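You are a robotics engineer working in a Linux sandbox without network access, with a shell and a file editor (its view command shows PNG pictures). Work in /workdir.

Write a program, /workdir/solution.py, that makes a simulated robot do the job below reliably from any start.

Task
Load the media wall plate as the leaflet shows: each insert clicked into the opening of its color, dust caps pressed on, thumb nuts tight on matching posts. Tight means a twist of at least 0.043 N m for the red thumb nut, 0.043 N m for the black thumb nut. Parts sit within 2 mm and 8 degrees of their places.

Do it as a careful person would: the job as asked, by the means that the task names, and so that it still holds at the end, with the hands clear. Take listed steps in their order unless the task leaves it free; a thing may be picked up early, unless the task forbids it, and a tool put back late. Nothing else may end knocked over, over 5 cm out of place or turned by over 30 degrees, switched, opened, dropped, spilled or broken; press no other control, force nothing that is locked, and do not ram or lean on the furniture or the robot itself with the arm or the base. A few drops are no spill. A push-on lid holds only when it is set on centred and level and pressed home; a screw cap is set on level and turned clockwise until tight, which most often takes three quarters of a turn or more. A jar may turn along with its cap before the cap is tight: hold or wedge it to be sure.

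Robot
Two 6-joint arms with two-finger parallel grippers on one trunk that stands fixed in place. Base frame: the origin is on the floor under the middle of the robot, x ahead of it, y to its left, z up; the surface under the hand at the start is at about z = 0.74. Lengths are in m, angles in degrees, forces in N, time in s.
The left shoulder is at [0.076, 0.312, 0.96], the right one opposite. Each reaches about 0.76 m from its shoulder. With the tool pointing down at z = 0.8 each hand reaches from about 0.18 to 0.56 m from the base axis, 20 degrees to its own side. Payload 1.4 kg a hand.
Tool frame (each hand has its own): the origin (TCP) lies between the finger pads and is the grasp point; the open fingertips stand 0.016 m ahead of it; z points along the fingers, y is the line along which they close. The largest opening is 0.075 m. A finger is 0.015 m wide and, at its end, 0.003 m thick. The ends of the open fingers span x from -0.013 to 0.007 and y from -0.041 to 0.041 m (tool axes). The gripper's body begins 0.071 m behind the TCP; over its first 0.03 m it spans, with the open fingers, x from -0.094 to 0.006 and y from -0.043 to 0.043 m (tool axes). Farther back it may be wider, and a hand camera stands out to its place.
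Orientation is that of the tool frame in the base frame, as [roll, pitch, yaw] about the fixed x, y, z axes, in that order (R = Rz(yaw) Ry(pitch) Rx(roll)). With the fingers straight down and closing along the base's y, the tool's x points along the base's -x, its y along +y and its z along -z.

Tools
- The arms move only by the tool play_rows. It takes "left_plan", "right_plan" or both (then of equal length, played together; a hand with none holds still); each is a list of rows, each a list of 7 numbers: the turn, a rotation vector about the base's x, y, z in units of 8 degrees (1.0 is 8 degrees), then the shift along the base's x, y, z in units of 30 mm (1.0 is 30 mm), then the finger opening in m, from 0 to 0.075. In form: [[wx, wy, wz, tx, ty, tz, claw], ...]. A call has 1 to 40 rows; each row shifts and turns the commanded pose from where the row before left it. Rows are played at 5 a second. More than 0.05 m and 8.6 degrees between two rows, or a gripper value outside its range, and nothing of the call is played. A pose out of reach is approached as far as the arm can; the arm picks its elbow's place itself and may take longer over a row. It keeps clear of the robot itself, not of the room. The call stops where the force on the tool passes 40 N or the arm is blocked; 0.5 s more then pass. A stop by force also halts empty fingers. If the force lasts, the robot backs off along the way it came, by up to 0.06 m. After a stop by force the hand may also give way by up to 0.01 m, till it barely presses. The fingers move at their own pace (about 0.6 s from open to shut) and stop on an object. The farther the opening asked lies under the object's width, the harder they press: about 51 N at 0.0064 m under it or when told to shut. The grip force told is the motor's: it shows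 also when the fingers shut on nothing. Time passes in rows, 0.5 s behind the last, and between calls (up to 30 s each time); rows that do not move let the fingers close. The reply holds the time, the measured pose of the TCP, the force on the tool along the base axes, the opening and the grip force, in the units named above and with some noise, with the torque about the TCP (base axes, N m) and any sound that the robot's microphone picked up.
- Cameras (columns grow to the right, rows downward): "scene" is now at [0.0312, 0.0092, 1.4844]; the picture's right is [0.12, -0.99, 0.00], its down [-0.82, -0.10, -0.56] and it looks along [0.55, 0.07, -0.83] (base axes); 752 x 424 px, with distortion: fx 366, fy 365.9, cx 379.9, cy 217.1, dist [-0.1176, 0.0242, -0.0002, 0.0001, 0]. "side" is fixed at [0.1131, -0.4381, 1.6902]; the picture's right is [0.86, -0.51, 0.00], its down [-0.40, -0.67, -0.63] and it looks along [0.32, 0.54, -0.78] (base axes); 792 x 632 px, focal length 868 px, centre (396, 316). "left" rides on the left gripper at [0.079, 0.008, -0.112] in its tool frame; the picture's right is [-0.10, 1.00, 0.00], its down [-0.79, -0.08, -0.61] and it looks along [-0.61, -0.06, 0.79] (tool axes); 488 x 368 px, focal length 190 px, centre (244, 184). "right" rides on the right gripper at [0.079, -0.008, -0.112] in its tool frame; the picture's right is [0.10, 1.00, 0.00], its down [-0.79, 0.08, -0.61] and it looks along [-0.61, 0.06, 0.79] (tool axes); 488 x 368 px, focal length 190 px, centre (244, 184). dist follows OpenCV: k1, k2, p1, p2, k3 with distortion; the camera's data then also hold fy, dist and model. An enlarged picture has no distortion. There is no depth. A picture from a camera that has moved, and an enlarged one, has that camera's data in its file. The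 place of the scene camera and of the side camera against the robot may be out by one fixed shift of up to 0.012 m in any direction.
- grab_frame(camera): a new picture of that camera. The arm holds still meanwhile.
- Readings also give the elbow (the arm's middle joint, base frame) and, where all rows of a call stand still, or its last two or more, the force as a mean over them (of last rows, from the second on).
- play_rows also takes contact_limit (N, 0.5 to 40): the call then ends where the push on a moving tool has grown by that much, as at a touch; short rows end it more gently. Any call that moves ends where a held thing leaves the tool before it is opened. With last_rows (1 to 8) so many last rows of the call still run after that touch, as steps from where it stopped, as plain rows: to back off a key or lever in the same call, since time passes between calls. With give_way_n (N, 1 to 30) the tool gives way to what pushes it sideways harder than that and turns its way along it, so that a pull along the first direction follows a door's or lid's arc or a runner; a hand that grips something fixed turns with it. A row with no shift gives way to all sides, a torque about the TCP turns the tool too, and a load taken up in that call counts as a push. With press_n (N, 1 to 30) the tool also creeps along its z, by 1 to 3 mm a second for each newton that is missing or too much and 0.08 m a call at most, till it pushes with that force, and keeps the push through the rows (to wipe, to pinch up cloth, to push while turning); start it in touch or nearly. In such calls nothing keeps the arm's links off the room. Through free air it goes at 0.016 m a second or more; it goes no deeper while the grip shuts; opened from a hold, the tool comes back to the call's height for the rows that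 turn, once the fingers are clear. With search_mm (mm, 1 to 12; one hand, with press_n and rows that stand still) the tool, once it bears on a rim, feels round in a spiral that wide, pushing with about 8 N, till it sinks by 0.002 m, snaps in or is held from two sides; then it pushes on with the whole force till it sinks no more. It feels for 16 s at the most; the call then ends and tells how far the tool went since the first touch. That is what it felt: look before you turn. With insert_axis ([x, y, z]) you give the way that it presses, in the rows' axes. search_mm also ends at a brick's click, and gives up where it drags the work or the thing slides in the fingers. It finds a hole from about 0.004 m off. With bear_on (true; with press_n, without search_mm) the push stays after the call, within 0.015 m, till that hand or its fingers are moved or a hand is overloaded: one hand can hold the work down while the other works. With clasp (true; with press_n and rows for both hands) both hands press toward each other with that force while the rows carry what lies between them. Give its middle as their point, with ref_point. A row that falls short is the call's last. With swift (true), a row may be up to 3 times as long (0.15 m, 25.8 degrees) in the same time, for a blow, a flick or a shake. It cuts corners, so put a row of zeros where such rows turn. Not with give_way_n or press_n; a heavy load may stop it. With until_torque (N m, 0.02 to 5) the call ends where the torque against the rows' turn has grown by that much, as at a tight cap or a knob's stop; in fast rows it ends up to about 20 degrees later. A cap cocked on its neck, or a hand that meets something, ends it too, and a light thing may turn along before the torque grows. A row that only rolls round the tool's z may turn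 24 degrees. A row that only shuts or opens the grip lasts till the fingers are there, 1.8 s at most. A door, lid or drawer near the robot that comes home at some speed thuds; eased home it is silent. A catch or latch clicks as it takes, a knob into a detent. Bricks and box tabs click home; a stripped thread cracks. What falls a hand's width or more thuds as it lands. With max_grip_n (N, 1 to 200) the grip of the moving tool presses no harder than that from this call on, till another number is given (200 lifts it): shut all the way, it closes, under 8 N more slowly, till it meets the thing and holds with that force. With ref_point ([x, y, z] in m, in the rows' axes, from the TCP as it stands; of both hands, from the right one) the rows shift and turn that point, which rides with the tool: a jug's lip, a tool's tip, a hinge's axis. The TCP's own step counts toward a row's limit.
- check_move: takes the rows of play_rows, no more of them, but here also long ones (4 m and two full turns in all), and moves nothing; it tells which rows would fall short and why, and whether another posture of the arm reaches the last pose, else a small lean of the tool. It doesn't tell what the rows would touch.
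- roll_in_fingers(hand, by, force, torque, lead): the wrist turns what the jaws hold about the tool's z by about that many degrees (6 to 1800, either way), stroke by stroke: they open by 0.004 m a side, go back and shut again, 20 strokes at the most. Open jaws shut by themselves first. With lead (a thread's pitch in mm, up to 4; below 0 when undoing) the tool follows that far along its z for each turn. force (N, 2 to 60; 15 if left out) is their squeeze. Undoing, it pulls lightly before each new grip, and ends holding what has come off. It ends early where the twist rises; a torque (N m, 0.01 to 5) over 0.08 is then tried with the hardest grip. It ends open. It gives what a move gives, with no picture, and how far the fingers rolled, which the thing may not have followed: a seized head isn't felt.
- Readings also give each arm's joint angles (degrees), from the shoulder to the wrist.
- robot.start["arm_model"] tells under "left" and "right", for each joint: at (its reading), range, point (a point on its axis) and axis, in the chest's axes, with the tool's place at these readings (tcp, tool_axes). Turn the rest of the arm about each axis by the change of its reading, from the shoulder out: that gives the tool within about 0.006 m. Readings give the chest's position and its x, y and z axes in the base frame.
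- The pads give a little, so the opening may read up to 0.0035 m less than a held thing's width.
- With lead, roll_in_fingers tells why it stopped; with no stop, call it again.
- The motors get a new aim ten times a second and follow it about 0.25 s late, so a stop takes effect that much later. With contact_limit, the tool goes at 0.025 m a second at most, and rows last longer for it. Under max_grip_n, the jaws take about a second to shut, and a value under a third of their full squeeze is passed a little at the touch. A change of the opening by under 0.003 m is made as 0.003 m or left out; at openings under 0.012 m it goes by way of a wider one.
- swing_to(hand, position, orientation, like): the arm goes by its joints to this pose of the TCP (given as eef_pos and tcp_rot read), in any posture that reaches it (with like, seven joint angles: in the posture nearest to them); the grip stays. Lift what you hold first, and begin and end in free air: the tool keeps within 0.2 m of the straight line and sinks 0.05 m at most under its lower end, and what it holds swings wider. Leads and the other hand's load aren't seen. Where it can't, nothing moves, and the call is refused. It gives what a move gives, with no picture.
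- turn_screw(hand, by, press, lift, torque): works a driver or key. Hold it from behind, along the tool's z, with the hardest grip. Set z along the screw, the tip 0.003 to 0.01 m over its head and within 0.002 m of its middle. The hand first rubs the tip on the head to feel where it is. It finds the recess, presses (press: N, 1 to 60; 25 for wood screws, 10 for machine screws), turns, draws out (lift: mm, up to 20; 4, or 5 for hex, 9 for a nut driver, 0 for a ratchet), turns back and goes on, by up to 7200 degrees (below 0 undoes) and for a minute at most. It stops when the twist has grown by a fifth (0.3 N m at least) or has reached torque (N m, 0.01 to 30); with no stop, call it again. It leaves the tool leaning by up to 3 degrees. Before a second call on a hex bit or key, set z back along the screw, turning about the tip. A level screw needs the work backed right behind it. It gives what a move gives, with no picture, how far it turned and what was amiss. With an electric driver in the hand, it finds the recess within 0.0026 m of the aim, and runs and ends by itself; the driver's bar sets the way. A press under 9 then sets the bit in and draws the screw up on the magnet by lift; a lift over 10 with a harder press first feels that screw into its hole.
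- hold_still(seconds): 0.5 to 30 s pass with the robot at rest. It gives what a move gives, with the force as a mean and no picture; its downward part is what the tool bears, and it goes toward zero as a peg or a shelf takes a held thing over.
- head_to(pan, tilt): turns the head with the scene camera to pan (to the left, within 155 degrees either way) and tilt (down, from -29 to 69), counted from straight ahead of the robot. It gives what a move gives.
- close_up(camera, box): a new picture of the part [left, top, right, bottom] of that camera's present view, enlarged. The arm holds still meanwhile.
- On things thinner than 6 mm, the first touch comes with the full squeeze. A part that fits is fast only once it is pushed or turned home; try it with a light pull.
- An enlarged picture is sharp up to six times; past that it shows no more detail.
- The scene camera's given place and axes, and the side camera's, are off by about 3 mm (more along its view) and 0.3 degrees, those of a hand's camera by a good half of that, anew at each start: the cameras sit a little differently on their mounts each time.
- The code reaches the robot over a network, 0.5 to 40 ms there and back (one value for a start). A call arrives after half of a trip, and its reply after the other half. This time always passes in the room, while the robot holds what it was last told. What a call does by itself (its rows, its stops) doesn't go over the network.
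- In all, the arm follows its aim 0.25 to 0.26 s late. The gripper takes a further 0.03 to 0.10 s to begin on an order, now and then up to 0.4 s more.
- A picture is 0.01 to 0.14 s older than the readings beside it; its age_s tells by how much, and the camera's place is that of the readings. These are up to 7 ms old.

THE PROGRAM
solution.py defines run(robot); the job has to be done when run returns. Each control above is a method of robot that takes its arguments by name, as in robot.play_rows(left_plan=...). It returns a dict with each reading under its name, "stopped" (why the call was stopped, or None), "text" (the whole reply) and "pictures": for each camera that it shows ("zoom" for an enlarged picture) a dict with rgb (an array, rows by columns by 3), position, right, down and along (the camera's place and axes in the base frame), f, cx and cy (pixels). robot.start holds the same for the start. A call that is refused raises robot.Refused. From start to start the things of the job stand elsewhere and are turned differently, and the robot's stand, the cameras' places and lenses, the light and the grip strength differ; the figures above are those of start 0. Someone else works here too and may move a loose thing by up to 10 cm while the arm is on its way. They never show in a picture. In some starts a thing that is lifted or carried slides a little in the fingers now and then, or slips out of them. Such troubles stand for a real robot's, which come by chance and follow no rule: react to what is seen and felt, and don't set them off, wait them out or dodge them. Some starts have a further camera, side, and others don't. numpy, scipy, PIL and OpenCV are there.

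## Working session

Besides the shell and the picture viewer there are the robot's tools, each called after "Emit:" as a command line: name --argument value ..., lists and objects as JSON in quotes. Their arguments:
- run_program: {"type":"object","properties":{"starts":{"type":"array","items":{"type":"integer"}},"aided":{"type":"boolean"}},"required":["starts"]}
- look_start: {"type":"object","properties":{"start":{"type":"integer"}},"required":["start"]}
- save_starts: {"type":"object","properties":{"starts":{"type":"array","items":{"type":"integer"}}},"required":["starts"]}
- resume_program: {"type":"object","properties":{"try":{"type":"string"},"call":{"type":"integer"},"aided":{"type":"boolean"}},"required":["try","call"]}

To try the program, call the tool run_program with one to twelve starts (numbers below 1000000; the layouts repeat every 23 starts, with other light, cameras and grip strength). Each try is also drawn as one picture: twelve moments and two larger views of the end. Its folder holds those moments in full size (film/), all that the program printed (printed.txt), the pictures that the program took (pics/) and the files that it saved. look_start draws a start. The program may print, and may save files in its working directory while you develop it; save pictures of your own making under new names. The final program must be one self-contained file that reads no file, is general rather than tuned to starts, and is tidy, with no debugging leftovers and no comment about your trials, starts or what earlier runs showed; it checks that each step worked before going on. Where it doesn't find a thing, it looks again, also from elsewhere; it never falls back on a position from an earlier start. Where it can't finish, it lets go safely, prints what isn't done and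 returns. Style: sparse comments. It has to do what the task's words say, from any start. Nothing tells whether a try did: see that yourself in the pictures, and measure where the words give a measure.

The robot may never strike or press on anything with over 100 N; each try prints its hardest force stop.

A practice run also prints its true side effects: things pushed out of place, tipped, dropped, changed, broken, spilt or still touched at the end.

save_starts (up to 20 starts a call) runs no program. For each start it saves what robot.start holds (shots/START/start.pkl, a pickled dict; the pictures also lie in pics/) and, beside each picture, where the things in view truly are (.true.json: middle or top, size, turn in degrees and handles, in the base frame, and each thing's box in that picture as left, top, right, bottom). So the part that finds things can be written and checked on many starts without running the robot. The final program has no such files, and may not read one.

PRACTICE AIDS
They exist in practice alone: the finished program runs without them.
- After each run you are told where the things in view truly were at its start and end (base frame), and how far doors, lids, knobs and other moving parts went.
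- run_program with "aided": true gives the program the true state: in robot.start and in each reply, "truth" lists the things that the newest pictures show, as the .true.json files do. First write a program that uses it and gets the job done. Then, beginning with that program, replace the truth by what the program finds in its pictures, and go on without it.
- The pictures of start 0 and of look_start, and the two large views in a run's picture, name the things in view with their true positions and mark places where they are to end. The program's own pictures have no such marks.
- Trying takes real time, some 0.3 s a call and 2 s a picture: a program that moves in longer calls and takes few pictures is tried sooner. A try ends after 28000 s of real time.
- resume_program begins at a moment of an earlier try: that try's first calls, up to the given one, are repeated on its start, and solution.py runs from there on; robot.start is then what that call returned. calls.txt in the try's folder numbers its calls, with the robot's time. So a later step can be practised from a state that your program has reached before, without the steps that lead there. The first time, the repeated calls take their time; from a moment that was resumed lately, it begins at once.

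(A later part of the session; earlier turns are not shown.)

```bash
cd /workdir && cat dev/at.sh; ls runs/029_start11 | head; grep -n "" runs/029_start11/out.txt | cut -c1-230 | sed -n 20,140p
```

```text
#!/bin/bash
# at.sh run_dir picA picB : log between two pictures (all lines but holder fits)
awk -v a="#$2" -v b="#$3" '{ if (!on && match($0, a "([^0-9]|$)")) on=1; if (on) print; if (on && match($0, b "([^0-9]|$)")) { n++ } if (n) { n++; if (n > 3) exit } }' /workdir/runs/$1/out.txt | sed 's/^\(#[0-9]*\)*\(#[0-9]*\)/\2/' | grep -v "> stops so far\|   holder 0\|   register\|^survey" | grep -v "${4:-zzzz}" | sed 's/  */ /g; s/\[ /[/g; s/\. /.0 /g; s/ \]/]/g' | cut -c1-140
calls.txt
film
film.png
out.txt
pics
printed.txt
solution.py
v001.pkl
v001_register.jpg
v002.pkl
20:cal right 0.67 [ -0.9  -3.3   0.9   3.7   0.8 -10.1]
21:cal right 0.69 [ 0.1 -0.3 -0.7  0.7  3.5  3.1]
22:cal right 0.73 [ 0.3  0.1 -0.1  0.8  1.9  2.8]
23:cal right 0.68 [ 0.2  0.2 -0.6  0.6  0.7  0.8]
24:cal right 0.67 [-0.1  0.1 -0.   1.2 -0.5 -4.6]
25:   offsets [-1.2 -0.7  0.9 -1.8 -3.1 -0.5] [-11.2  -5.1  -1.6] residual [0.2 0.5 0.2 0.8 3.4 1. ] white [232.7 224.7 211.8]
26:red speaker post 85
27:   register 1 0.75 [-0.5  0.3 -0.1 -3.2 -2.  -2. ]
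28:#1#2   inspect [162, 161, 116, 113, 25] 162 True [ 0.2 -0.3  1.3  1.2 -0.3  0. ] err [0.2 0.1 1.5] tilt 90/90
29:   grasp right -11/40/0 w 46.9 spare 5 cost 2.88 exact 
30:   sight 0.63 152  [ 0.3  0.6 -0.1  4.4  1.2 -1.9] depth -3.4
31:#3   sight 0.6 152  [ 0.4 -0.   0.  -0.  -0.4 -0.3] depth -0.2
32:#4   sight 0.5 109  [ 1.9  0.   2.1 -4.   2.8  4. ] depth 5.5
33:#5   gripped [ 0.1 -1.6 -0.5  1.7  1.1  0.3] gap 46.2 of 46.9 [-0.1  0.   2.2]
34:   sight 0.53 158  [ 0.8  0.1  1.5 -6.6  0.4  6.3] depth 8.9
35:#6   to 60/-38/2 [ 320.  -300.   751.6] False
36:   put [-0.3  0.3 -0.2  2.4 -0.1 -3.3] [-1.6  1.5  3.8]
37:red speaker post 130
38:   register 1 0.77 [ 2.8  0.4 -0.5 -0.9 12.3  3.1]
39:#7#8   inspect [157, 79, 34, 4, -124] 157 True [ -0.1  -1.1 -11.1 -12.6  -4.6   2.9] err [ -7.  -11.   -0.9] tilt 90/90
40:   grasp right -31/-30/0 w 16.8 spare 5 cost 1.38 exact 
41:   sight 0.58 150  [-2.8  1.  -1.5  6.2 11.8  2.1] depth 0.4
42:#9   sight 0.61 163  [ 0.4 -0.7 -0.5  0.1  1.4  0.1] depth 0.1
43:#10   sight 0.59 167  [ 0.7  0.2  1.1 -0.1 -0.7  0. ] depth 0.0
44:#11   gripped [ 0.1 -0.4  0.7  0.4 -0.  -0. ] gap 16.0 of 16.8 [-0.2 -0.1  0.4]
45:   sight 0.68 161  [-0.3  0.6  0.4  0.2  0.1  0.2] depth 0.1
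46:#12   to -4/61/0 [ 578.  -116.7  782.4] True
47:   holder 0.73 [ 0.3  0.  -0.5 -0.3  0.4  2.1]
48:#13   attempt 0.8 162
49:   holder 0.61 [-0.1  0.2 -0.1 -0.2  0.3 -1. ]
50:#14   sight 0.56 114  [ 0.3  0.3 -0.1  0.  -0.1  0.8] depth 0.7
51:#15   align [-0.4 -0.8  0. ] over 6.1 [ 0.2  0.3 -0. ] [-0.2 -0.3  0.5] true [-0.3  1.7 25.6] tilt 1
52:   holder 0.57 [-0.   0.  -0.  -0.  -0.2 -0. ]
53:#16   sight 0.52 93  [ 0.   0.1 -0.1  0.3  0.1 -0.1] depth -0.2
54:#17   over seat [ 1.3  1.1  0.1 -1.   1.8 13.7] [-0.2 -0.4  1. ] true [ 0.9 -1.2 13.6] tilt 2
55:   holder 0.58 [-0.1  0.1 -0.1  0.   0.1  0. ]
56:#18   sight 0.52 91  [-0.2 -0.4 -0.7  0.1  0.1  0. ] depth -0.0
57:#19   align [-0.3  0.7  0. ] over 3.8 [-0.5  0.5  1. ] [-0.9 -0.5  0.6] true [-1.1 -0.3 12.6] tilt 0
58:   holder 0.58 [ 0.1 -0.  -0.   0.  -0.4  0.1]
59:#20   sight 0.52 91  [ 0.2  0.   1.   0.4 -0.2 -0.2] depth -0.4
60:#21   align [0.7 1.3 0. ] over 4.6 [-0.9 -1.5 -0.8] [-0.3 -0.2  0.7] true [-1.2  0.7 13.6] tilt 1
61:   holder 0.57 [ 0.   0.  -0.1 -0.  -0.9  0. ]
62:#22   align [0.8 0.7 0. ] over 3.9 [-0.9 -0.9 -0.4] [0.3 0.2 0.4] true [-1.2  0.7 12.6] tilt 1
63:   holder 0.57 [-0.   0.   0.1  0.   0.3  0. ]
64:#23   align [-0.8 -1.3  0. ] over 1.2 [-0.3  0.4  0.2] [-0.5 -0.1  0.3] true [ 0.9 -1.2  9.6] tilt 1
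65:   holder 0.58 [-0.  -0.1 -0.1  0.  -0.1  0.1]
66:#24   align [-0.7 -0.2  0. ] over 3.1 [-0.5 -0.6 -0.3] [-0.3 -0.2  0.7] true [-0.1 -0.3 11.6] tilt 0
67:   holder 0.56 [ 0.   0.1  0.1 -0.   0.3 -0.5]
68:#25   sight 0.49 78  [ 0.1  0.3  0.2  0.5 -0.  -0.6] depth -0.7
69:#26   over seat [-0.1 -0.6 -0.5 -0.4  0.9  8.4] [-0.5 -0.5  2.5] true [ 0.9 -0.2  8.6] tilt 0
70:     stir 1.5 [ 0.2 -0.5 -0.2]
71:     stir 2.1 [ 0.3  2.9 -0.6]
72:     stir 2.7 [ 0.2  3.5 -1. ]
73:     stir 3.2 [-0.3  2.6 -1.5]
74:      > heard: snap
75:   holder 0.62 [-0.3  0.3 -1.1 -0.3 -7.2 -1.3]
76:#27   sight 0.44 35  [ 0.1  1.6  0.6  0.2  0.  -0.1] depth -0.2
77:#28   over seat [ 1.2 -1.7  0.5  8.1  0.8  2.3] [ 1.5  0.7 -1.4] true [-0.1 -0.3  0.6] tilt 0
78:   attempt 2.6 227
79:   holder 0.58 [-0.4 -0.3 -2.2 -0.2 -3.3  1.5]
80:#29   sight 0.49 52  [ 0.  -1.  -0.4  0.2 -0.1 -0.4] depth -0.5
81:#30   align [ 4.1 11.2  0. ] over -6.4 [ 0.8 -1.5  2.6] [ 6.7  3.1 -9.2] true [ 0.9 -1.2  0.6] tilt 0
82:   holder 0.56 [-0.   0.1 -0.6 -0.2 -1.7 -0.6]
83:#31   sight 0.51 50  [ 1.3 -3.3 -1.  -1.2  0.2  1.5] depth 1.9
84:#32   align [ 2.8 12.4  0. ] over -5.3 [-2.3 -0.2  2. ] [ 6.1  2.2 -8.2] true [ 2.  -2.2  0.6] tilt 0
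85:   holder 0.55 [-0.1  0.1 -1.  -0.2 -1.3 -0.8]
86:#33   align [ 1.6 12.8  0. ] over -4.8 [-2.1 -0.4  2.4] [ 6.1  1.7 -8.1] true [ 2.1 -4.1  0.6] tilt 0
87:   holder 0.47 [-0.5  0.5 -1.9  0.3  2.3  0.7]
88:#34   align [0.5 9.7 0. ] over -5.5 [-2.4 -0.8  3.8] [ 5.7  1.3 -6.3] true [ 3.2 -5.1  0.6] tilt 0
89:   holder 0.47 [-0.2 -0.   0.1  0.1  1.3 -0. ]
90:#35   align [-0.7  8.5  0. ] over -5.5 [-2.2 -1.2  3.3] [ 6.4  1.5 -7. ] true [ 3.2 -6.1  0.6] tilt 0
91:   holder 0.45 [ 0.8  0.1  0.7 -0.1  0.2 -1. ]
92:#36   align [-2.9  8.9  0. ] over -4.7 [-0.5  0.   2. ] [ 2.6 -0.5 -4.1] true [ 3.3 -7.1  0.6] tilt 0
93:   holder 0.42 [ 0.   0.1  0.  -0.1 -0.6 -0.2]
94:#37   align [-3.4  9.1  0. ] over -4.6 [-0.5 -0.1  2.1] [ 5.9  1.5 -5.6] true [ 3.3 -7.1  0.6] tilt 0
95:   holder 0.42 [-0.1 -0.   0.   0.   0.1  0. ]
96:#38   sight 0.52 49  [-1.1 -0.7  0.6  0.6 -0.3 -0.6] depth -0.9
97:#39   over seat [-1.  -1.3  2.7  6.1  8.7  3.5] [ 6.7  1.8 -6.4] true [ 3.3 -7.1  0.6] tilt 0
98:     stir 1.5 [-0.2 -0.7 -1.9]
99:     stir 2.1 [-0.1  3.1 -1.8]
100:     stir 2.7 [-0.6  3.8 -2. ]
101:     stir 3.2 [-1.2  2.8 -2.5]
102:   holder 0.43 [ 0.   0.1 -0.  -0.1 -0.3 -0.8]
103:#40   sight 0.52 49  [-0.1 -0.   0.2  0.4  0.  -0.8] depth -0.9
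104:#41   over seat [-1.1 -1.4  2.7  6.   8.1  3.4] [-1.  -0.   0.5] true [ 3.3 -7.1  0.6] tilt 0
105:   attempt -0.8 298
106:   holder 0.4 [-0.   0.6  0.1 -0.3 -0.4 -1.9]
107:#42   sight 0.47 42  [ 0.1 -1.   0.2  0.4 -0.1 -0.7] depth -0.8
108:#43   align [-6.2  7.9  0. ] over -4.0 [-1.1 -0.8  1.8] [-3.1 -1.4  4.2] true [ 3.3 -7.1  0.6] tilt 0
109:   holder 0.33 [-0.2 -0.   0.3  0.   0.7 -0.2]
110:#44   TROUBLE the plate is not where it stood
111:red thumb nut 326
112:   register 1 0.71 [-0.6 -0.8 -6.1 21.2 -2.1 -0.3]
113:#45#46   inspect [71, 57, 55, 54, 53] 71 True [-179.9    2.1   -0.3  -21.5    0.7   16.3] err [-21.8  -0.9  -0.4] tilt 0/0
114:   odds 27
115:   grasp right 91/10/0 w 16.1 spare 5 cost 2.90 exact 
116:   register 1 0.17 [ 0.6 -1.7 -4.6  9.7  2.8  1.1]
117:#47   TROUBLE things are not where they stood
118:red thumb nut 353
119:survey holder [553.7 -71.3 780. ] boards [ 551.2 -311.6] [529.9 141.4] leaflet True
120:   register 1 0.78 [-0.6 -0.3 -0.4 -1.5  0.1 -0.4]
121:#48#49   inspect [72, 72, 53, 52, 50] 72 True [-0.2 -0.6 -0.5  1.1 -0.3 -0.2] err [ 0.8 -0.8 -0.1] tilt 1/0
122:   odds 26
123:   grasp right 78/5/-14 w 18.0 spare 3 cost 2.54 (np.float64(8.24623219034069), np.float64(2.167765909918293)) 
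124:   sight 0.53 29 odds 47 [-1.  -0.5  1.3  0.5  2.1 -4.5] depth -4.1
125:#50   register 1 0.82 [-0.7 -0.4 -0.5 -1.8 -0.7  0.3]
126:#51   register 1 0.82 [-0.3 -0.2 -0.1 -2.3  2.3  0.7]
127:#52   gripped [ 0.3 -0.4 -0.3 -0.8 -0.3  0.1] gap 14.1 of 18.0 [-0.6 -0.1  1.1]
128:   sight 0.41 57 odds 74 [ 0.1 -2.  -0.2 -2.3  0.9 -1.7] depth -0.2
129:#53   to 92/-7/-14 [390.   -0.  748.9] False
130:   put [-0.5  0.5 -0.3  1.   1.4 -5.4] [-1.7  0.3  7.5]
131:red thumb nut 423
132:#54   inspect [99, 74, 71, 66, 0] 99 True [  9.2  -1.8 -16.2   2.9  -0.6  -4.2] err [0.3 3.7 1.9] tilt 1/0
133:   odds 62
134:   grasp right 102/40/0 w 16.1 spare 5 cost 0.12 exact 
135:   sight 0.61 104 odds 92 [ 0.2 -1.3 -0.1 -1.3 -0.1 -2.4] depth -1.8
136:#55   sight 0.62 98 odds 116 [-0.5 -0.8 -0.4  0.8  1.2  0.1] depth -0.2
137:#56   sight 0.62 96 odds 132 [-0.8 -0.8 -0.6 -0.3  0.  -0.2] depth 0.0
138:#57   gripped [ 1.   0.8 -0.3 -0.2 -0.3  0.2] gap 15.0 of 16.1 [-0.   0.   0.8]
139:   sight 0.58 54 odds 134 [-0.2  0.6 -0.1  0.3  0.3 -0.4] depth -0.5
140:#58   to 9/40/0 [ 569.7 -119.2  801.9] True
```

```bash
cd /workdir && cat dev/pics.py | head -30; python3 dev/pics.py 029_start11 2 1.0 25 27 26 28; grep -n "" runs/029_start11/out.txt | cut -c1-200 | sed -n 140,260p
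```

```text
import sys, glob, cv2, numpy as np
# pics.py run cols scale n n n-m ...
run, cols, scale = sys.argv[1], int(sys.argv[2]), float(sys.argv[3]); ims = []
for a in sys.argv[4:]:
    r, a = a.split(':') if ':' in a else (run, a)
    if a[0] == 'f': ims.append(cv2.resize(cv2.imread(sorted(glob.glob(f'/workdir/runs/{r}/film/*'))[int(a[1:])]), (488, 368), interpolation=cv2.INTER_AREA)); continue
    for n in range(int(a.split('-')[0]), int(a.split('-')[-1]) + 1):
        ims += [cv2.resize(cv2.imread(f), (488, 368)) for f in glob.glob(f'/workdir/runs/{r}/v{n:03d}_*.jpg')]
while len(ims) % cols: ims.append(np.zeros_like(ims[0]))
cv2.imwrite('/tmp/m.png', cv2.resize(np.vstack([np.hstack(ims[i:i + cols]) for i in range(0, len(ims), cols)]), None, fx=scale, fy=scale, interpolation=cv2.INTER_AREA))
140:#58   to 9/40/0 [ 569.7 -119.2  801.9] True
141:   holder 0.71 [-0.1 -0.  -0.7  1.5 -2.6  1.1]
142:#59   attempt 0.8 452
143:   holder 0.62 [ 0.1 -0.1  0.3 -0.7  1.6 -0.1]
144:#60   sight 0.56 56 odds 141 [ 0.  -0.2 -0.1  0.3 -0.1 -0.3] depth -0.4
145:#61   align [ 0.6 -0.9  0. ] over 2.9 [-0.  -0.3 -0.1] [-0.9 -0.4  0.6] true [ 1.   0.1 15.1] tilt 2
146:   holder 0.63 [-0.  -0.   0.  -0.1  0.2  0.1]
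147:#62   sight 0.55 56 odds 148 [-0.1 -0.1  0.   0.2 -0.  -0.1] depth -0.1
148:#63   align [0.3 0.1 0. ] over 2.1 [-0.1 -0.1  0.5] [-1.5 -0.9  0.5] true [ 0.1 -1.  14.1] tilt 2
149:   holder 0.65 [-0.1  0.2  0.1 -0.5  0.2 -0.1]
150:#64   sight 0.54 50 odds 152 [-0.1 -2.4 -0.   0.2 -0.  -0.5] depth -0.5
151:#65   over seat [ 2.1  0.5  0.5 -0.4  1.2  6.1] [-1.2 -0.4  2.7] true [0.  0.  6.1] tilt 0
152:red thumb nut 475
153:   strokes right 70/35/0 -30/35/0 [ 0.3  1.4  0.8  1.2  0.8  0.9 -0.3 -1.9 -1.  -1.2 -0.9 -0.9]
154:   holder 0.63 [ 0.1 -0.3 -0.2  0.9 -0.6  1.1]
155:#66   holder 0.62 [-0.  -0.1 -0.3  0.6  0.3  2.3]
156:#67   holder 0.53 [0.1 0.  0.1 0.2 0.6 2.3]
157:#68   holder 0.59 [-0.1  0.   0.   0.1  0.3  0.2]
158:#69   nut 86 [-0.2  0.1 -0.  -0.2  0.1  6.3] true [0.  0.  6.1] tilt 0
159:#70   stroke 18 [5.] gap 14.6 [-0.7  0.2  1.2] [-0.1  0.1  0.8] 510
160:   stroke 18 [2.] gap 14.1 [-1.1 -0.3  1.1] [-0.5  0.4  0.7] 524
161:   stroke 18 [0.] gap 14.4 [0.3 0.  0.2] [ 0.1 -0.1 -0.1] 537
162:   stroke 0 [] skipped [2.6 0.1 1.8] [-0.7 -0.2 -2.8]
163:   holder 0.59 [-0.   0.  -0.  -0.1  0.4 -0.2]
164:#71   nut 85 [-0.1  0.2  0.  -0.2  0.2  5.5] true [0.  0.  5.1] tilt 0
165:#72   stroke 18 [0.] gap 14.8 [-1.  -2.2  0.9] [-1.5  0.5  0.5] 557
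166:   stroke 18 [4.] gap 14.8 [-0.7  0.6  0.4] [ 0.4 -0.6  0.3] 570
167:   stroke 18 [5.] gap 14.3 [-0.3  0.4  0.8] [ 0.5 -0.7  0.6] 584
168:   stroke 18 [5.] gap 14.1 [ 1.  -0.5  1.5] [-0.2 -0.4  0.7] 597
169:   holder 0.59 [ 0.   0.  -0.   0.3 -0.3  0. ]
170:#73   nut 87 [ 0.3  0.1  0.  -0.2  0.2  4.3] true [0.  0.  4.1] tilt 0
171:#74   stroke 18 [3.] gap 14.6 [-0.6  0.2  1.1] [ 0.1 -0.2  1. ] 613
172:   stroke 18 [3.] gap 14.8 [-1.7 -0.1 -0.2] [-0.8  0.   0. ] 626
173:   stroke 18 [2.] gap 14.8 [ 0.4 -0.8  0.8] [-0.7 -0.  -0.3] 639
174:   stroke 18 [2.] gap 14.3 [-0.3  0.   0.9] [ 0.1 -0.4  0.7] 653
175:   holder 0.59 [ 0.   0.   0.  -0.2 -0.   0. ]
176:#75   nut 89 [ 0.1  0.1  0.  -0.1  0.2  3.3] true [0.  0.  3.1] tilt 0
177:#76   stroke 18 [2.] gap 14.1 [0.5 0.4 1.3] [ 0.1 -0.3  0.8] 669
178:   stroke 18 [2.] gap 14.6 [-1.1 -0.6 -0.3] [-1.1  0.6 -0.6] 682
179:   stroke 0 [] skipped [3.  0.1 1.9] [-0.   1.  -6.8]
180:   stroke 18 [1.] gap 14.8 [-1.7 -1.  -0.8] [-1.2  0.6 -0.6] 700
181:   holder 0.6 [ 0.  -0.   0.  -0.2  0.2 -0. ]
182:#77   nut 83 [0.  0.2 0.  0.1 0.3 2.5] true [0.  0.  2.1] tilt 0
183:#78   stroke 18 [6.] gap 15.0 [-0.6 -0.2  1.1] [-0.2 -0.2  1.7] 716
184:   stroke 18 [2.] gap 14.3 [-0.6  0.3  0.6] [-0.2 -0.1  0.3] 729
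185:   stroke 18 [6.] gap 14.3 [1.  0.1 1.4] [ 0.  -0.5  1. ] 742
186:   stroke 18 [2.] gap 14.4 [-0.7 -0.8  1.8] [-0.7  0.2  1.4] 756
187:   holder 0.59 [-0.  -0.1 -0.   0.  -0.2  0.2]
188:#79   nut 94 [ 0.2  0.1  0.  -0.1  0.3  1.2] true [0.  0.  1.1] tilt 0
189:#80   stroke 30 [1. 5. 5.] gap 14.6 [-0.6  0.   2.5] [-0.3  0.5  2.6] [-0.5 -0.1  1.5] [-0.3 -0.1  2.4] 773
190:   stroke 30 [3. 8. 6.] gap 14.6 [-0.4  0.7  2.2] [0.  0.9 2.1] [-0.2 -0.2  1.1] [-0.1 -0.1  1.9] 788
191:   stroke 0 [] skipped [ 2.2 -0.5  3.3] [ 1.2  1.6 -7. ]
192:   stroke 0 [] skipped [-1.5 -1.4  2.6] [ 2.1  2.5 -7. ]
193:   holder 0.61 [ 0.   0.1 -0.   0.   0.1 -0.1]
194:#81   nut 90 [ 0.4  0.1 -0.   0.   0.2  0.9] true [0.  0.  1.1] tilt 0
195:#82   stroke 38 [7. 6. 3.] gap 13.7 [0.3 0.6 2.9] [-0.2  0.4  2.6] [-0.6 -0.1  1.3] [-0.  -0.1  2.6] 813
196:   stroke 38 [ 5. 13. 26.] gap 14.6 [-1.2 -1.   2.1] [-1.4 -0.8  2.8] [-1.9 -0.1  1.9] [-3.1  1.3  2.8] 828
197:   stroke 0 [] skipped [-0.8 -0.   3.8] [ 3.2  2.7 -7. ]
198:   stroke 0 [] skipped [0.1 0.4 3.8] [ 3.1  2.5 -7. ]
199:   holder 0.61 [ 0.  -0.   0.  -0.   0.2  0. ]
200:#83   nut 90 [ 0.4  0.1  0.  -0.   0.1  0.4] true [0.  0.  0.1] tilt 0
201:#84   stroke 0 [] skipped [ 1.5 -0.7  4.9] [ 2.3  2.7 -7. ]
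202:   stroke 0 [] skipped [1.5 0.4 4.5] [ 1.4  2.5 -7. ]
203:   stroke 0 [] skipped [-1.5  1.1  3.9] [ 2.3  1.8 -7. ]
204:   stroke 0 [] skipped [ 0.9 -0.5  3.9] [ 1.8  2.1 -7. ]
205:   holder 0.61 [-0.  -0.  -0.1 -0.3 -0.3  0.2]
206:#85   nut 85 [ 0.4  0.1 -0.   0.   0.3  0.3] true [0.  0.  0.1] tilt 0
207:#86   stroke 0 [] skipped [-1.3  0.5  4.3] [ 2.8  2.  -7. ]
208:   stroke 0 [] skipped [-0.8 -1.2  3.8] [ 3.2  2.7 -7. ]
209:   stroke 0 [] skipped [-0.3 -1.4  4.9] [ 3.4  3.5 -7. ]
210:   stroke 0 [] skipped [1.1 1.6 5.9] [ 2.7  2.6 -7. ]
211:   holder 0.61 [ 0.   0.   0.   0.2  0.1 -0.1]
212:#87   nut 89 [ 0.3  0.  -0.  -0.   0.3  0.2] true [0.  0.  0.1] tilt 0
213:#88   stroke 0 [] skipped [-1.  -0.5  5.2] [ 3.4  2.7 -7. ]
214:   stroke 0 [] skipped [-0.1 -0.7  4.9] [ 3.5  3.2 -7. ]
215:   stroke 0 [] skipped [ 0.6 -0.1  5. ] [ 3.1  3.2 -7. ]
216:   stroke 0 [] skipped [-1.   0.9  4.6] [ 3.7  2.7 -7. ]
217:   holder 0.6 [ 0.  -0.   0.   0.1  0.1 -0.1]
218:#89   nut 89 [ 0.3  0.1 -0.   0.   0.2  0.3] true [0.  0.  0.1] tilt 0
219:#90   stroke 0 [] skipped [-0.3 -0.7  4.4] [ 3.8  3.  -7. ]
220:   stroke 0 [] skipped [1.  0.7 5.5] [ 3.2  2.6 -7. ]
221:   stroke 0 [] skipped [-1.4  0.9  4.8] [ 4.   2.1 -7. ]
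222:   stroke 0 [] skipped [-0.4 -0.5  4.8] [ 4.2  2.4 -7. ]
223:   holder 0.6 [ 0.   0.   0.1 -0.1  0.1  0.1]
224:#91   nut 88 [ 0.3  0.2 -0.   0.1  0.2  0.5] true [0.  0.  0.1] tilt 0
225:#92   stroke 0 [] skipped [-0.1  0.2  4.8] [ 4.4  2.2 -7. ]
226:   stroke 0 [] skipped [ 0.8 -0.2  5.2] [ 4.   2.4 -7. ]
227:   stroke 0 [] skipped [1.4 1.8 6.3] [ 3.1  1.3 -7. ]
228:   stroke 0 [] skipped [-0.6 -1.6  5.5] [ 3.5  2.2 -7. ]
229:   holder 0.6 [-0.  -0.1  0.   0.1 -0.3  0.3]
230:#93   nut 88 [ 0.2  0.   0.  -0.   0.2  0.3] true [0.  0.  0.1] tilt 0
231:#94   stroke 0 [] skipped [0.5 1.1 5.3] [ 3.3  1.6 -7. ]
232:   stroke 0 [] skipped [-1.  -0.4  5. ] [ 3.9  1.9 -7. ]
233:   stroke 0 [] skipped [-0.6 -0.3  5.6] [ 4.3  2.1 -7. ]
234:   stroke 0 [] skipped [ 0.5 -0.9  6.4] [ 4.   2.6 -7. ]
235:   holder 0.6 [ 0.   0.  -0.  -0.   0.3 -0.3]
236:#95   nut 90 [ 0.4  0.  -0.  -0.   0.2  0.3] true [0.  0.  0.1] tilt 0
237:#96   stroke 0 [] skipped [ 0.2 -0.   5.8] [ 3.9  2.4 -7. ]
238:   stroke 0 [] skipped [0.5 0.7 5.4] [ 3.6  2.  -7. ]
239:   stroke 0 [] skipped [0.5 1.  7. ] [ 3.3  1.4 -7. ]
240:   stroke 0 [] skipped [-1.1 -1.   5.8] [ 4.  2. -7.]
241:   holder 0.61 [ 0.   0.  -0.  -0.  -0.4  0.1]
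242:#97   nut 89 [ 0.3  0.  -0.  -0.   0.2  0.3] true [0.  0.  0.1] tilt 0
243:#98   stroke 0 [] skipped [1.5 0.7 6.7] [ 3.2  1.8 -7. ]
244:   stroke 0 [] skipped [-0.9 -0.2  6.3] [ 3.8  1.9 -7. ]
245:   stroke 0 [] skipped [-0.4  0.8  6.8] [ 4.   1.4 -7. ]
246:   stroke 0 [] skipped [-0.2  0.4  6.4] [ 4.1  1.1 -7. ]
247:   holder 0.61 [ 0.   0.  -0.  -0.1  0.1 -0.1]
248:#99   nut 90 [ 0.5  0.  -0.  -0.1  0.2  0.3] true [0.  0.  0.1] tilt 0
249:#100   stroke 0 [] skipped [ 0.3 -1.1  6.1] [ 4.1  1.7 -7. ]
250:   stroke 0 [] skipped [-0.8  0.4  5.9] [ 4.6  1.5 -7. ]
251:   stroke 0 [] skipped [ 0.5 -0.5  6.5] [ 4.3  1.8 -7. ]
252:   stroke 0 [] skipped [-0.1  0.8  6.1] [ 4.4  1.3 -7. ]
253:   holder 0.61 [ 0.  -0.   0.1  0.1  0.   0.1]
254:#101   nut 90 [ 0.2  0.  -0.  -0.   0.2  0.4] true [0.  0.  0.1] tilt 0
255:#102   stroke 0 [] skipped [ 0.4 -0.8  6.7] [ 4.1  1.7 -7. ]
256:   stroke 0 [] skipped [-0.4 -0.   6.3] [ 4.4  1.7 -7. ]
257:   stroke 0 [] skipped [-0.3 -0.2  6.1] [ 4.5  1.9 -7. ]
258:   stroke 0 [] skipped [ 0.9 -0.1  7.5] [ 4.   1.9 -7. ]
259:   holder 0.61 [-0.   0.  -0.   0.1  0.  -0.1]
260:#103   nut 88 [ 0.5  0.1 -0.   0.   0.1  0.3] true [0.  0.  0.1] tilt 0
```

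View /tmp/m.png

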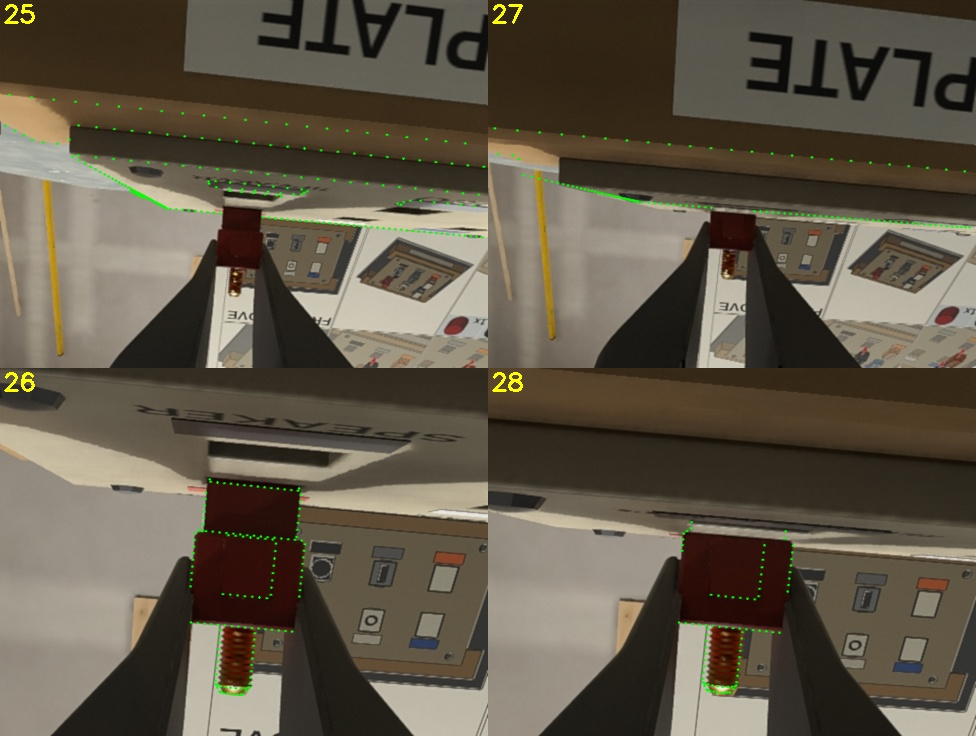

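```bash
cd /workdir && sed -n '700,712p' runs/029_start11/calls.txt | cut -c1-400; wc -l runs/029_start11/calls.txt; grep -n swing runs/029_start11/calls.txt | cut -c1-100; cat src/d_vision.py
```

```text
700 1059.0 s hold_still
701 1059.0 s close_up
702 1060.3 s hold_still
703 1060.3 s close_up
704 1062.2 s play_rows
705 1064.7 s play_rows
706 1066.5 s play_rows
707 1069.0 s play_rows
708 1070.7 s play_rows
709 1073.2 s play_rows
710 1075.0 s play_rows
711 1076.9 s play_rows
712 1077.9 s hold_still
757 runs/029_start11/calls.txt
5:5 3.7 s swing_to
7:7 5.6 s swing_to
38:38 55.0 s swing_to
320:320 362.6 s swing_to


# ---------------------------------------------------------------- vision

# Hue and its spread (degrees), then the ranges of saturation and brightness of faces that look sideways and up.
PAINTS = {
    'red': (4, 10, (0.45, 1, 0.14, 2), (0.45, 1, 0.4, 2)),
    'orange': (22, 5, (0.62, 1, 0.25, 2), (0.5, 1, 0.4, 2)),
    'blue': (222, 12, (0.28, 1, 0.15, 0.55), (0.4, 1, 0.3, 0.72)),
    'brass': (40, 12, (0.45, 1, 0.15, 2), (0.3, 1, 0.3, 2)),
    'white': (0, 360, (0, 0.2, 0.24, 2), (0, 0.06, 0.74, 2)),
    'grey': (0, 360, (0, 0.2, 0.2, 0.45), (0, 0.09, 0.42, 0.73)),
    'black': (0, 360, (0, 0.4, 0, 0.16), (0, 0.06, 0.17, 0.43)),
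    'hole': (0, 360, (0, 1, 0, 0.12), (0, 1, 0, 0.2)),
}


def within(value, low, high, soft):
    return np.exp(-(np.maximum(np.maximum(low - value, value - high), 0) / soft) ** 2)


def likeness(rgb, paint, lit=True):
    """How well white-balanced colours pass for this paint, from 0 to 1."""
    hue, spread, *ranges = PAINTS[paint]
    h, s, v = cv2.split(cv2.cvtColor(rgb.astype(np.float32), cv2.COLOR_RGB2HSV))
    doubt = 0.008 / (v + 0.02)
    return (within(np.abs((h - hue + 180) % 360 - 180), 0, spread / 2, spread / 2 + 40 * doubt / (s + 0.05))
            * within(s, *ranges[int(lit)][:2], 0.035 + 0.1 * s + doubt) * within(v, *ranges[int(lit)][2:], 0.03 + 0.07 * v))


def camera_of(picture):
    u, _, v = np.linalg.svd(np.c_[picture['right'], picture['down'], picture['along']])
    return pose(u @ v, picture['position'])


class View:
    """A picture without distortion, with the camera's pose in the frame in which things are fitted."""

    def __init__(self, picture, camera, white=(255, 255, 255), shaded=False):
        self.rgb, self.camera, self.white, self.shaded = picture['rgb'], camera, np.float32(white), shaded
        self.f, self.centre = picture['f'], np.array([picture['cx'], picture['cy']]) - 0.5
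        self.size = np.array(self.rgb.shape[1::-1])
        soft = cv2.GaussianBlur(np.sqrt(self.rgb.astype(np.float32) + 4), (0, 0), 1.0)
        grey = soft.mean(2, keepdims=True)
        soft = grey + 1.6 * (soft - grey)
        self.gx, self.gy = (cv2.Sobel(soft, cv2.CV_32F, i, 1 - i, ksize=3) / 8 for i in (1, 0))
        self.grain = float(np.median(np.sqrt((self.gx ** 2 + self.gy ** 2).mean(2))))
        self.maps = {}

    @property
    def eye(self):
        return self.camera[:3, 3]

    def project(self, points):
        p = apply(inv(self.camera), points)
        return self.centre + self.f * p[..., :2] / np.maximum(p[..., 2:], 1e-3)

    def ray(self, uv):
        d = (np.asarray(uv, float) - self.centre) / self.f
        return np.concatenate([d, np.ones_like(d[..., :1])], -1) @ self.camera[:3, :3].T

    def on_level(self, uv, z):
        d = self.ray(uv)
        return self.eye + d * (z - self.eye[2]) / np.minimum(d[..., 2:], -1e-3)

    def scale(self, point):
        """Pixels to the metre at this point."""
        return self.f / max(apply(inv(self.camera), point)[2], 0.02)

    def inside(self, uv, border=3):
        return ((uv > border) & (uv < self.size - 1 - border)).all(-1)

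    def grid(self, shrink):
        return np.stack(np.meshgrid(*(np.arange(0, n, shrink) for n in self.size)), -1)

    def crop(self, point, width, scale):
        """The part of the picture about a point, with so many pixels to the metre at most."""
        half, uv = width / 2 * self.scale(point), np.clip(self.project(point), 8, self.size - 8)
        low, high = np.maximum(uv - half, 0).astype(int), np.minimum(uv + half, self.size).astype(int)
        k = min(1.0, scale / self.scale(point))
        rgb = cv2.resize(self.rgb[low[1]:high[1], low[0]:high[0]], None, fx=k, fy=k, interpolation=cv2.INTER_AREA)
        cx, cy = (self.centre + 0.5 - low) * k
        return View({'rgb': rgb, 'f': self.f * k, 'cx': cx, 'cy': cy}, self.camera, self.white, self.shaded)

    def colour(self, points):
        u, v = np.clip(np.round(self.project(points)), 0, self.size - 1).astype(int).T
        return np.median(self.rgb[v, u], axis=0)

    def painted(self, paint, lit=True):
        if (paint, lit) not in self.maps:
            rgb = self.rgb / self.white
            rgb = cv2.GaussianBlur(np.where(self.rgb > 248, rgb.max(2, keepdims=True), rgb), (0, 0), 1.0)
            self.maps[paint, lit] = np.max([likeness(gain * rgb, paint, lit) for gain in (1, 1.5, 2.2, 3.2)[:1 + self.shaded * (2 + lit)]], axis=0)
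        return self.maps[paint, lit]

    def corners(self, mask, blur):
        """How much sharp edges of several directions gather about each pixel."""
        square = (self.gx ** 2 + self.gy ** 2).mean(2)
        weight = mask * square / (square ** 2 + 0.4 ** 4)
        xx, xy, yy = (cv2.GaussianBlur(np.float32(weight * (a * b).mean(2)), (0, 0), blur)
                      for a, b in ((self.gx, self.gx), (self.gx, self.gy), (self.gy, self.gy)))
        return np.sqrt(np.maximum((xx + yy) / 2 - np.hypot((xx - yy) / 2, xy), 0))

    def covered(self, outlines, grow=1):
        """Mask of the pixels within these outlines."""
        mask = np.zeros(self.rgb.shape[:2], np.uint8)
        for points in outlines:
            if apply(inv(self.camera), points)[:, 2].min() > 0.02:
                cv2.fillConvexPoly(mask, cv2.convexHull(np.round(self.project(points)).astype(np.int32)), 1)
        return cv2.dilate(mask, np.ones((2 * grow + 1,) * 2, np.uint8)) > 0

    def traced(self, placed):
        """Mask of the pixels on the edges of these models."""
        mask = np.zeros(self.rgb.shape[:2], np.uint8)
        for model, T in placed:
            _, uv, normal = self.outline(model, T)
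            along = normal[:, ::-1] * [1, -1] * 0.6 * model.step * self.scale(T[:3, 3])
            cv2.polylines(mask, np.round(np.stack([uv - along, uv + along], 1)).astype(np.int32), False, 1, 2)
        return mask > 0

    def outline(self, model, T, others=(), crop=True):
        """The model's edge samples in view: their numbers, pixels and normals."""
        i = model.edges_seen(apply(inv(T), self.eye))
        points = apply(T, model.at[i])
        uv = self.project(points)
        way = self.project(points + 1e-4 * model.way[i] @ T[:3, :3].T) - uv
        length = np.linalg.norm(way, axis=1)
        depth = apply(inv(self.camera), points)[:, 2]
        keep = (depth > 0.02) & (length * depth > 0.15e-4 * self.f) & in_sight(points, self.eye, others)
        if crop:
            keep &= self.inside(uv)
        return i[keep], uv[keep], way[keep, ::-1] * [1, -1] / length[keep, None]

    def surface(self, model, T, others=()):
        """The model's face samples in view: their pixels, paints, whether they face up, and their areas (mm²)."""
        i, facing = model.spots_seen(apply(inv(T), self.eye))
        points = apply(T, model.spot[i])
        keep = in_sight(points, self.eye, others)
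        i, area = i[keep], facing[keep] * (1000 * model.spacing) ** 2
        return self.project(points[keep]), model.spot_paint[i], model.spot_normal[i] @ T[2, :3] > 0.75, area

    def contrast(self, uv, normal, offsets):
        """How much the picture looks like an edge at these offsets across each sample, from 0 to 1, and the slope."""
        along = normal[:, ::-1] * [1, -1]
        gx = gy = 0
        for t in (-2, 0, 2):
            at = ((uv + t * along)[:, None] + offsets[None, :, None] * normal[:, None]).astype(np.float32)
            gx = gx + cv2.remap(self.gx, at, None, cv2.INTER_LINEAR) / 3
            gy = gy + cv2.remap(self.gy, at, None, cv2.INTER_LINEAR) / 3
        n = normal[:, None, None]
        across = ((gx * n[..., 0] + gy * n[..., 1]) ** 2).mean(2)
        aside = ((gx * n[..., 1] - gy * n[..., 0]) ** 2).mean(2)
        clean = np.maximum(across - 3 * aside, 0)
        return clean / (clean + (0.07 + 1.5 * self.grain) ** 2 + 3 * aside), np.sqrt(across)

    def crests(self, uv, normal, reach):
        offsets = np.arange(-reach - 1, reach + 2.0)
        worth, slope = self.contrast(uv, normal, offsets)
        a, b, c = slope[:, :-2], slope[:, 1:-1], slope[:, 2:]
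        near = cv2.dilate(slope, np.ones((1, 7), np.uint8))[:, 1:-1]
        worth = np.where((b >= a) & (b > c), worth[:, 1:-1] * np.minimum(1, 2.5 * b / (near + 1e-6)) ** 2, 0)
        return offsets[1:-1] + 0.5 * (a - c) / np.minimum(a - 2 * b + c, -1e-6) * (worth > 0), worth

    def matches(self, model, T, others=(), slack=1.0, taken=None):
        """For each edge sample in view, how well the picture bears it out."""
        i, uv, normal = self.outline(model, T, others)
        if len(i) < 8:
            return np.zeros(0)
        place, worth = self.crests(uv, normal, int(2 * slack + 1))
        found = (worth * np.exp(-0.5 * (place / slack) ** 2)).max(1)
        return found if taken is None else np.where(taken[tuple(np.round(uv[:, ::-1]).astype(int).T)], np.minimum(found, 0.25), found)

    def agreement(self, model, T, others=(), slack=1.0):
        found = self.matches(model, T, others, slack)
        return float(found.sum() / max(len(found), 25))

    def evidence(self, model, T, others, taken=None):
        """The weight of the edges and colours that speak for this pose, less those against it."""
        taken = np.zeros(self.rgb.shape[:2], bool) if taken is None else taken
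        uv, paint, lit, area = self.surface(model, T, others)
        total, inside = 0.0, self.inside(uv, 0)
        u, v = np.round(uv[inside]).astype(int).T
        for key in set(zip(paint, lit)):
            mine = ((paint == key[0]) & (lit == key[1]))[inside]
            total += area[inside][mine] @ self.vote(key, taken)[v[mine], u[mine]]
        return total + (self.matches(model, T, others, max(1.0, self.scale(T[:3, 3]) / 3500), taken) - 0.25).sum()

    def vote(self, key, taken):
        like = self.painted(*key)
        return np.where(taken, np.minimum(like - 0.7, 0), like - 0.6) * (0.4 if key[1] else 0.25)

    def pulls(self, model, T, others, width):
        """For each edge sample, how a turn and a shift of the model move it, and the edges found across it."""
        i, uv, normal = self.outline(model, T, others)
        if len(i) < 12:
            return None
        M = inv(self.camera) @ T
        p = apply(M, model.at[i])
        pull = np.c_[normal, -(normal * p[:, :2]).sum(1) / p[:, 2]] * (self.f / p[:, 2:]) @ M[:3, :3]
        return np.c_[np.cross(model.at[i], pull), pull], *self.crests(uv, normal, width)

    def coarse(self, shrink):
        """Maps of the edges that run in each of eight directions."""
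        if shrink not in self.maps:
            layers = []
            for a in np.arange(8) * np.pi / 8:
                across = ((self.gx * np.cos(a) + self.gy * np.sin(a)) ** 2).mean(2)
                aside = ((self.gx * np.sin(a) - self.gy * np.cos(a)) ** 2).mean(2)
                clean = np.maximum(across - 4 * aside, 0).astype(np.float32)
                edge = np.sqrt(clean / (clean + np.float32(0.15 + 2 * self.grain) ** 2))
                edge = cv2.dilate(cv2.blur(edge, (3, 3)), np.ones((shrink | 1,) * 2, np.uint8))
                layers.append(cv2.GaussianBlur(edge, (0, 0), 0.6 * shrink)[::shrink, ::shrink])
            self.maps[shrink] = np.array(layers) - 0.6 * np.mean(layers, axis=0)
        return self.maps[shrink]

    def edge_terms(self, model, T, others=(), most=140):
        """A template of the model's edges: layer, pixel and weight of each term."""
        _, uv, normal = self.outline(model, T, others, crop=False)
        seen = np.flatnonzero(self.inside(uv, -20))
        pick = seen[np.linspace(0, len(seen) - 1, min(most, len(seen))).astype(int)]
        bins = np.round(np.arctan2(normal[pick, 1], normal[pick, 0]) * 8 / np.pi).astype(int) % 8
        return bins, uv[pick], np.full(len(pick), len(seen) / max(len(pick), 1))

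    def swung(self, T, point, shift):
        """The pose turned about the camera so that the point moves by this shift in the picture."""
        a, b = unit(point - self.eye), unit(self.ray(self.project(point) + shift))
        return pose(rot(np.cross(a, b), between(a, b)), self.eye) @ pose(None, -self.eye) @ T


class Slider:
    """Finds the shift at which a template gathers the most from a stack of maps."""

    def __init__(self, layers, shrink, reach, drag=0.0):
        self.shrink, self.r = shrink, int(np.ceil(reach / shrink))
        square = np.linspace(-1, 1, 2 * self.r + 1) ** 2
        self.worth = 1 - drag * (square + square[:, None])
        padded = np.pad(np.float32(layers), ((0, 0), *[(2 * self.r + 1,) * 2] * 2))
        self.windows = np.lib.stride_tricks.sliding_window_view(padded, (2 * self.r + 1,) * 2, (1, 2))

    def best(self, layer, uv, weight):
        u, v = np.clip(np.round(uv / self.shrink).astype(int) + self.r + 1, 0, np.array(self.windows.shape[2:0:-1]) - 1).T
        total = np.tensordot(np.float32(weight), self.windows[layer, v, u], 1) * self.worth
        row, column = np.unravel_index(total.argmax(), total.shape)
        return float(total.max()), (np.array([column, row]) - self.r) * self.shrink


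def spread_of(turn, shift):
    return np.diag(np.r_[np.radians(np.ones(3) * turn), np.ones(3) * shift / 1000] ** 2)


def fit(views, model, T, spread, others=(), reach=8, about=None):
    """Pull the model onto the edges. spread is the covariance of its turn and shift from the expected pose."""
    about = T if about is None else about
    axes = np.kron(np.eye(2), about[:3, :3])
    prior = axes.T @ np.linalg.inv(spread) @ axes
    for width in [w for w in (24, 16, 10, 6, 4) if w <= reach] + [3, 2]:
        found = [p for p in (view.pulls(model, T, others, width) for view in views) if p]
        off, step = inv(about) @ T, np.zeros(6)
        off = np.r_[rotvec(off[:3, :3]), off[:3, 3]]
        for sigma in np.maximum(np.array([0.6, 0.45, 0.35, 0.3]) * width, 0.7):
            A, b = prior.copy(), -prior @ off
            for J, place, worth in found:
                w = worth * np.exp(-0.5 * ((place - (J @ step)[:, None]) / sigma) ** 2)
                total = w.sum(1)
                weight = total / (total + 0.25) / max(sigma, 1.0) ** 2 * min(1.0, 40 / len(J))
                A += J.T @ (J * weight[:, None])
                b += J.T @ (weight * (w * place).sum(1) / (total + 1e-9))
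            step = np.linalg.solve(A, b)
        T = T @ twist(step)
    return T


def locate(view, model, T, reach, spread, others=(), turns=(0,), scales=(1,)):
    """Find a thing whose picture is out by up to reach pixels. Gives how well it agrees, and its pose."""
    middle, slider, found = T[:3, 3], Slider(view.coarse(4), 4, reach, 0.1), []
    for turn, scale in itertools.product(turns, scales):
        H = pose(rot(middle - view.eye, turn) @ T[:3, :3], view.eye + (middle - view.eye) * scale)
        terms = view.edge_terms(model, H, others)
        total, shift = slider.best(*terms)
        found.append((total / max(terms[2].sum(), 1), view.swung(H, H[:3, 3], shift)))
    fits = []
    for _, H in sorted(found, key=lambda f: -f[0])[:3]:
        for width in (16, 4):
            H = fit([view], model, H, spread, others, width)
        fits.append((view.agreement(model, H, others), H))
    return max(fits, key=lambda f: f[0])


def zoom(robot, name, lens, camera, point, width):
    """An enlarged picture that is about this wide at the point."""
    p = apply(inv(camera), point)
    size = np.array(lens['rgb'].shape[1::-1], float)
    x = p[:2] / max(p[2], 0.02)
    if lens.get('dist') is not None:
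        x = x * (1 + lens['dist'][0] * (x @ x) + lens['dist'][1] * (x @ x) ** 2)
    half = size / 2 * np.clip(width * lens['f'] / max(p[2], 0.02) / size[0], 1 / 6, 1)
    middle = np.clip(np.array([lens['cx'], lens['cy']]) + lens['f'] * x, half, size - half)
    area = [int(round(v)) for v in (*(middle - half), *(middle + half))]
    return robot.close_up(camera=name, box=area)['pictures']['zoom']
```

```bash
cd /workdir && for s in 0 1 3 4 5 6 7 10 12 14; do echo "== $s"; grep skipped runs/029_start$s/out.txt | cut -c1-100 | tail -4; done; cat src/a_kin.py
```

```text
== 0
== 1
#55   stroke 0 [] skipped [ 2.2 -0.3  5.1] [-0.4  0.1 -1.7]
== 3
#67   stroke 0 [] skipped [2.4 0.5 1.8] [-1.7 -0.4 -1.4]
== 4
   stroke 0 [] skipped [-0.4 -2.2 -6.3] [-0.9  0.1 -3.2]
#67   stroke 0 [] skipped [-1.1 -1.3 -3. ] [-0.4  0.8 -1.1]
== 5
#128   stroke 0 [] skipped [0.4 3.3 1. ] [-0.4 -0.  -0.9]
== 6
== 7
#71   stroke 0 [] skipped [1.6 2.6 0.6] [-0.1  0.2 -0.5]
== 10
== 12
#72   stroke 0 [] skipped [0.6 3.9 6.6] [-0.5 -0.2 -1.9]
== 14
import collections
import contextlib
import functools
import itertools

import cv2
import numpy as np
from scipy.optimize import least_squares
from scipy.spatial.transform import Rotation

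HANDS = ('left', 'right')
X, Y, Z = np.eye(3)


def unit(v):
    v = np.asarray(v, float)
    return v / max(np.linalg.norm(v), 1e-12)


def rot(axis, degrees):
    return cv2.Rodrigues(unit(axis) * np.radians(degrees))[0]


def rotvec(R):
    return Rotation.from_matrix(R).as_rotvec()


def angle(R):
    return np.degrees(np.arccos(np.clip((np.trace(R[:3, :3]) - 1) / 2, -1, 1)))


def between(a, b):
    return np.degrees(np.arccos(np.clip(unit(a) @ unit(b), -1, 1)))


def pose(R=None, p=(0, 0, 0)):
    T = np.eye(4)
    if R is not None:
        T[:3, :3] = R
    T[:3, 3] = p
    return T


def inv(T):
    return pose(T[:3, :3].T, -T[:3, :3].T @ T[:3, 3])


def apply(T, points):
    return np.asarray(points, float) @ T[:3, :3].T + T[:3, 3]


def shifted(T, d):
    return pose(T[:3, :3], T[:3, 3] + d)


def raised(T, height):
    return T + (pose(None, height * Z) - np.eye(4))


def twist(v):
    return pose(cv2.Rodrigues(np.array(v[:3], float))[0], v[3:6])


def blend(A, B, s):
    turn = cv2.Rodrigues(s * rotvec(B[:3, :3] @ A[:3, :3].T))[0]
    return pose(turn @ A[:3, :3], (1 - s) * A[:3, 3] + s * B[:3, 3])


DOWN = np.diag([-1.0, 1.0, -1.0])
UPPER, FORE, FORE_BEND = 0.264, np.hypot(0.245, 0.06), np.arctan2(0.06, 0.245)
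WRIST, HAND, HAND_OFF = 0.074, 0.1663, 0.044
LOW = np.array([-148, -88, 2, -88, 2, -118.0])
HIGH = np.array([173, 118, 175, 88, 178, 118.0])


def side_of(hand):
    return 1.0 if hand == 'left' else -1.0


def solve_arm(hand, T):
    """Joint angles for a stack of tool poses, and the room left in reach (m) and joint range (degrees)."""
    T = np.asarray(T, float)
    s = side_of(hand)
    R = T[..., :3, :3]
    w = T[..., :3, 3] - R @ np.array([HAND_OFF, 0, HAND]) - np.array([0.06, 0.3 * s, 0.96])
    az = np.arctan2(w[..., 1], w[..., 0])
    c, n = np.cos(az)[..., None], np.sin(az)[..., None]
    M = np.stack([c * R[..., 0, :] + n * R[..., 1, :], c * R[..., 1, :] - n * R[..., 0, :], R[..., 2, :]], -2) @ DOWN
    pitch = np.arctan2(M[..., 0, 2], M[..., 2, 2])
    sway = -np.arcsin(np.clip(M[..., 1, 2], -1, 1))
    roll = np.arctan2(M[..., 1, 0], M[..., 1, 1])
    r = np.hypot(w[..., 0], w[..., 1]) - 0.02 + WRIST * np.sin(pitch)
    h = w[..., 2] + WRIST * np.cos(pitch)
    d = np.maximum(np.hypot(r, h), 1e-6)
    bend = np.arccos(np.clip((d * d - UPPER ** 2 - FORE ** 2) / (2 * UPPER * FORE), -1, 1))
    q1 = np.arctan2(r, h) - np.arctan2(FORE * np.sin(bend), UPPER + FORE * np.cos(bend))
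    q2 = bend + FORE_BEND
    q = np.degrees(np.stack([-s * az, q1, q2, pitch + np.pi - q1 - q2, np.pi / 2 + s * sway, s * roll], -1))
    return q, UPPER + FORE - d, np.minimum(q - LOW, HIGH - q).min(-1)


def arm_frames(hand, q):
    """Shoulder, elbow, wrist and hand-root points and the tool pose for six joint angles."""
    s = side_of(hand)
    A = rot(Z, -s * q[0])
    shoulder = np.array([0.06, 0.3 * s, 0.96]) + A @ [0.02, 0, 0]
    elbow = shoulder + A @ rot(Y, q[1]) @ [0, 0, UPPER]
    wrist = elbow + A @ rot(Y, q[1] + q[2] - 90) @ [0.245, 0, 0.06]
    B = A @ rot(Y, q[1] + q[2] + q[3] - 180)
    root = wrist - B @ [0, 0, WRIST]
    R = B @ rot(X, s * (q[4] - 90)) @ rot(Z, s * q[5]) @ DOWN
    return np.array([shoulder, elbow, wrist, root]), pose(R, root + R @ [HAND_OFF, 0, HAND])
```

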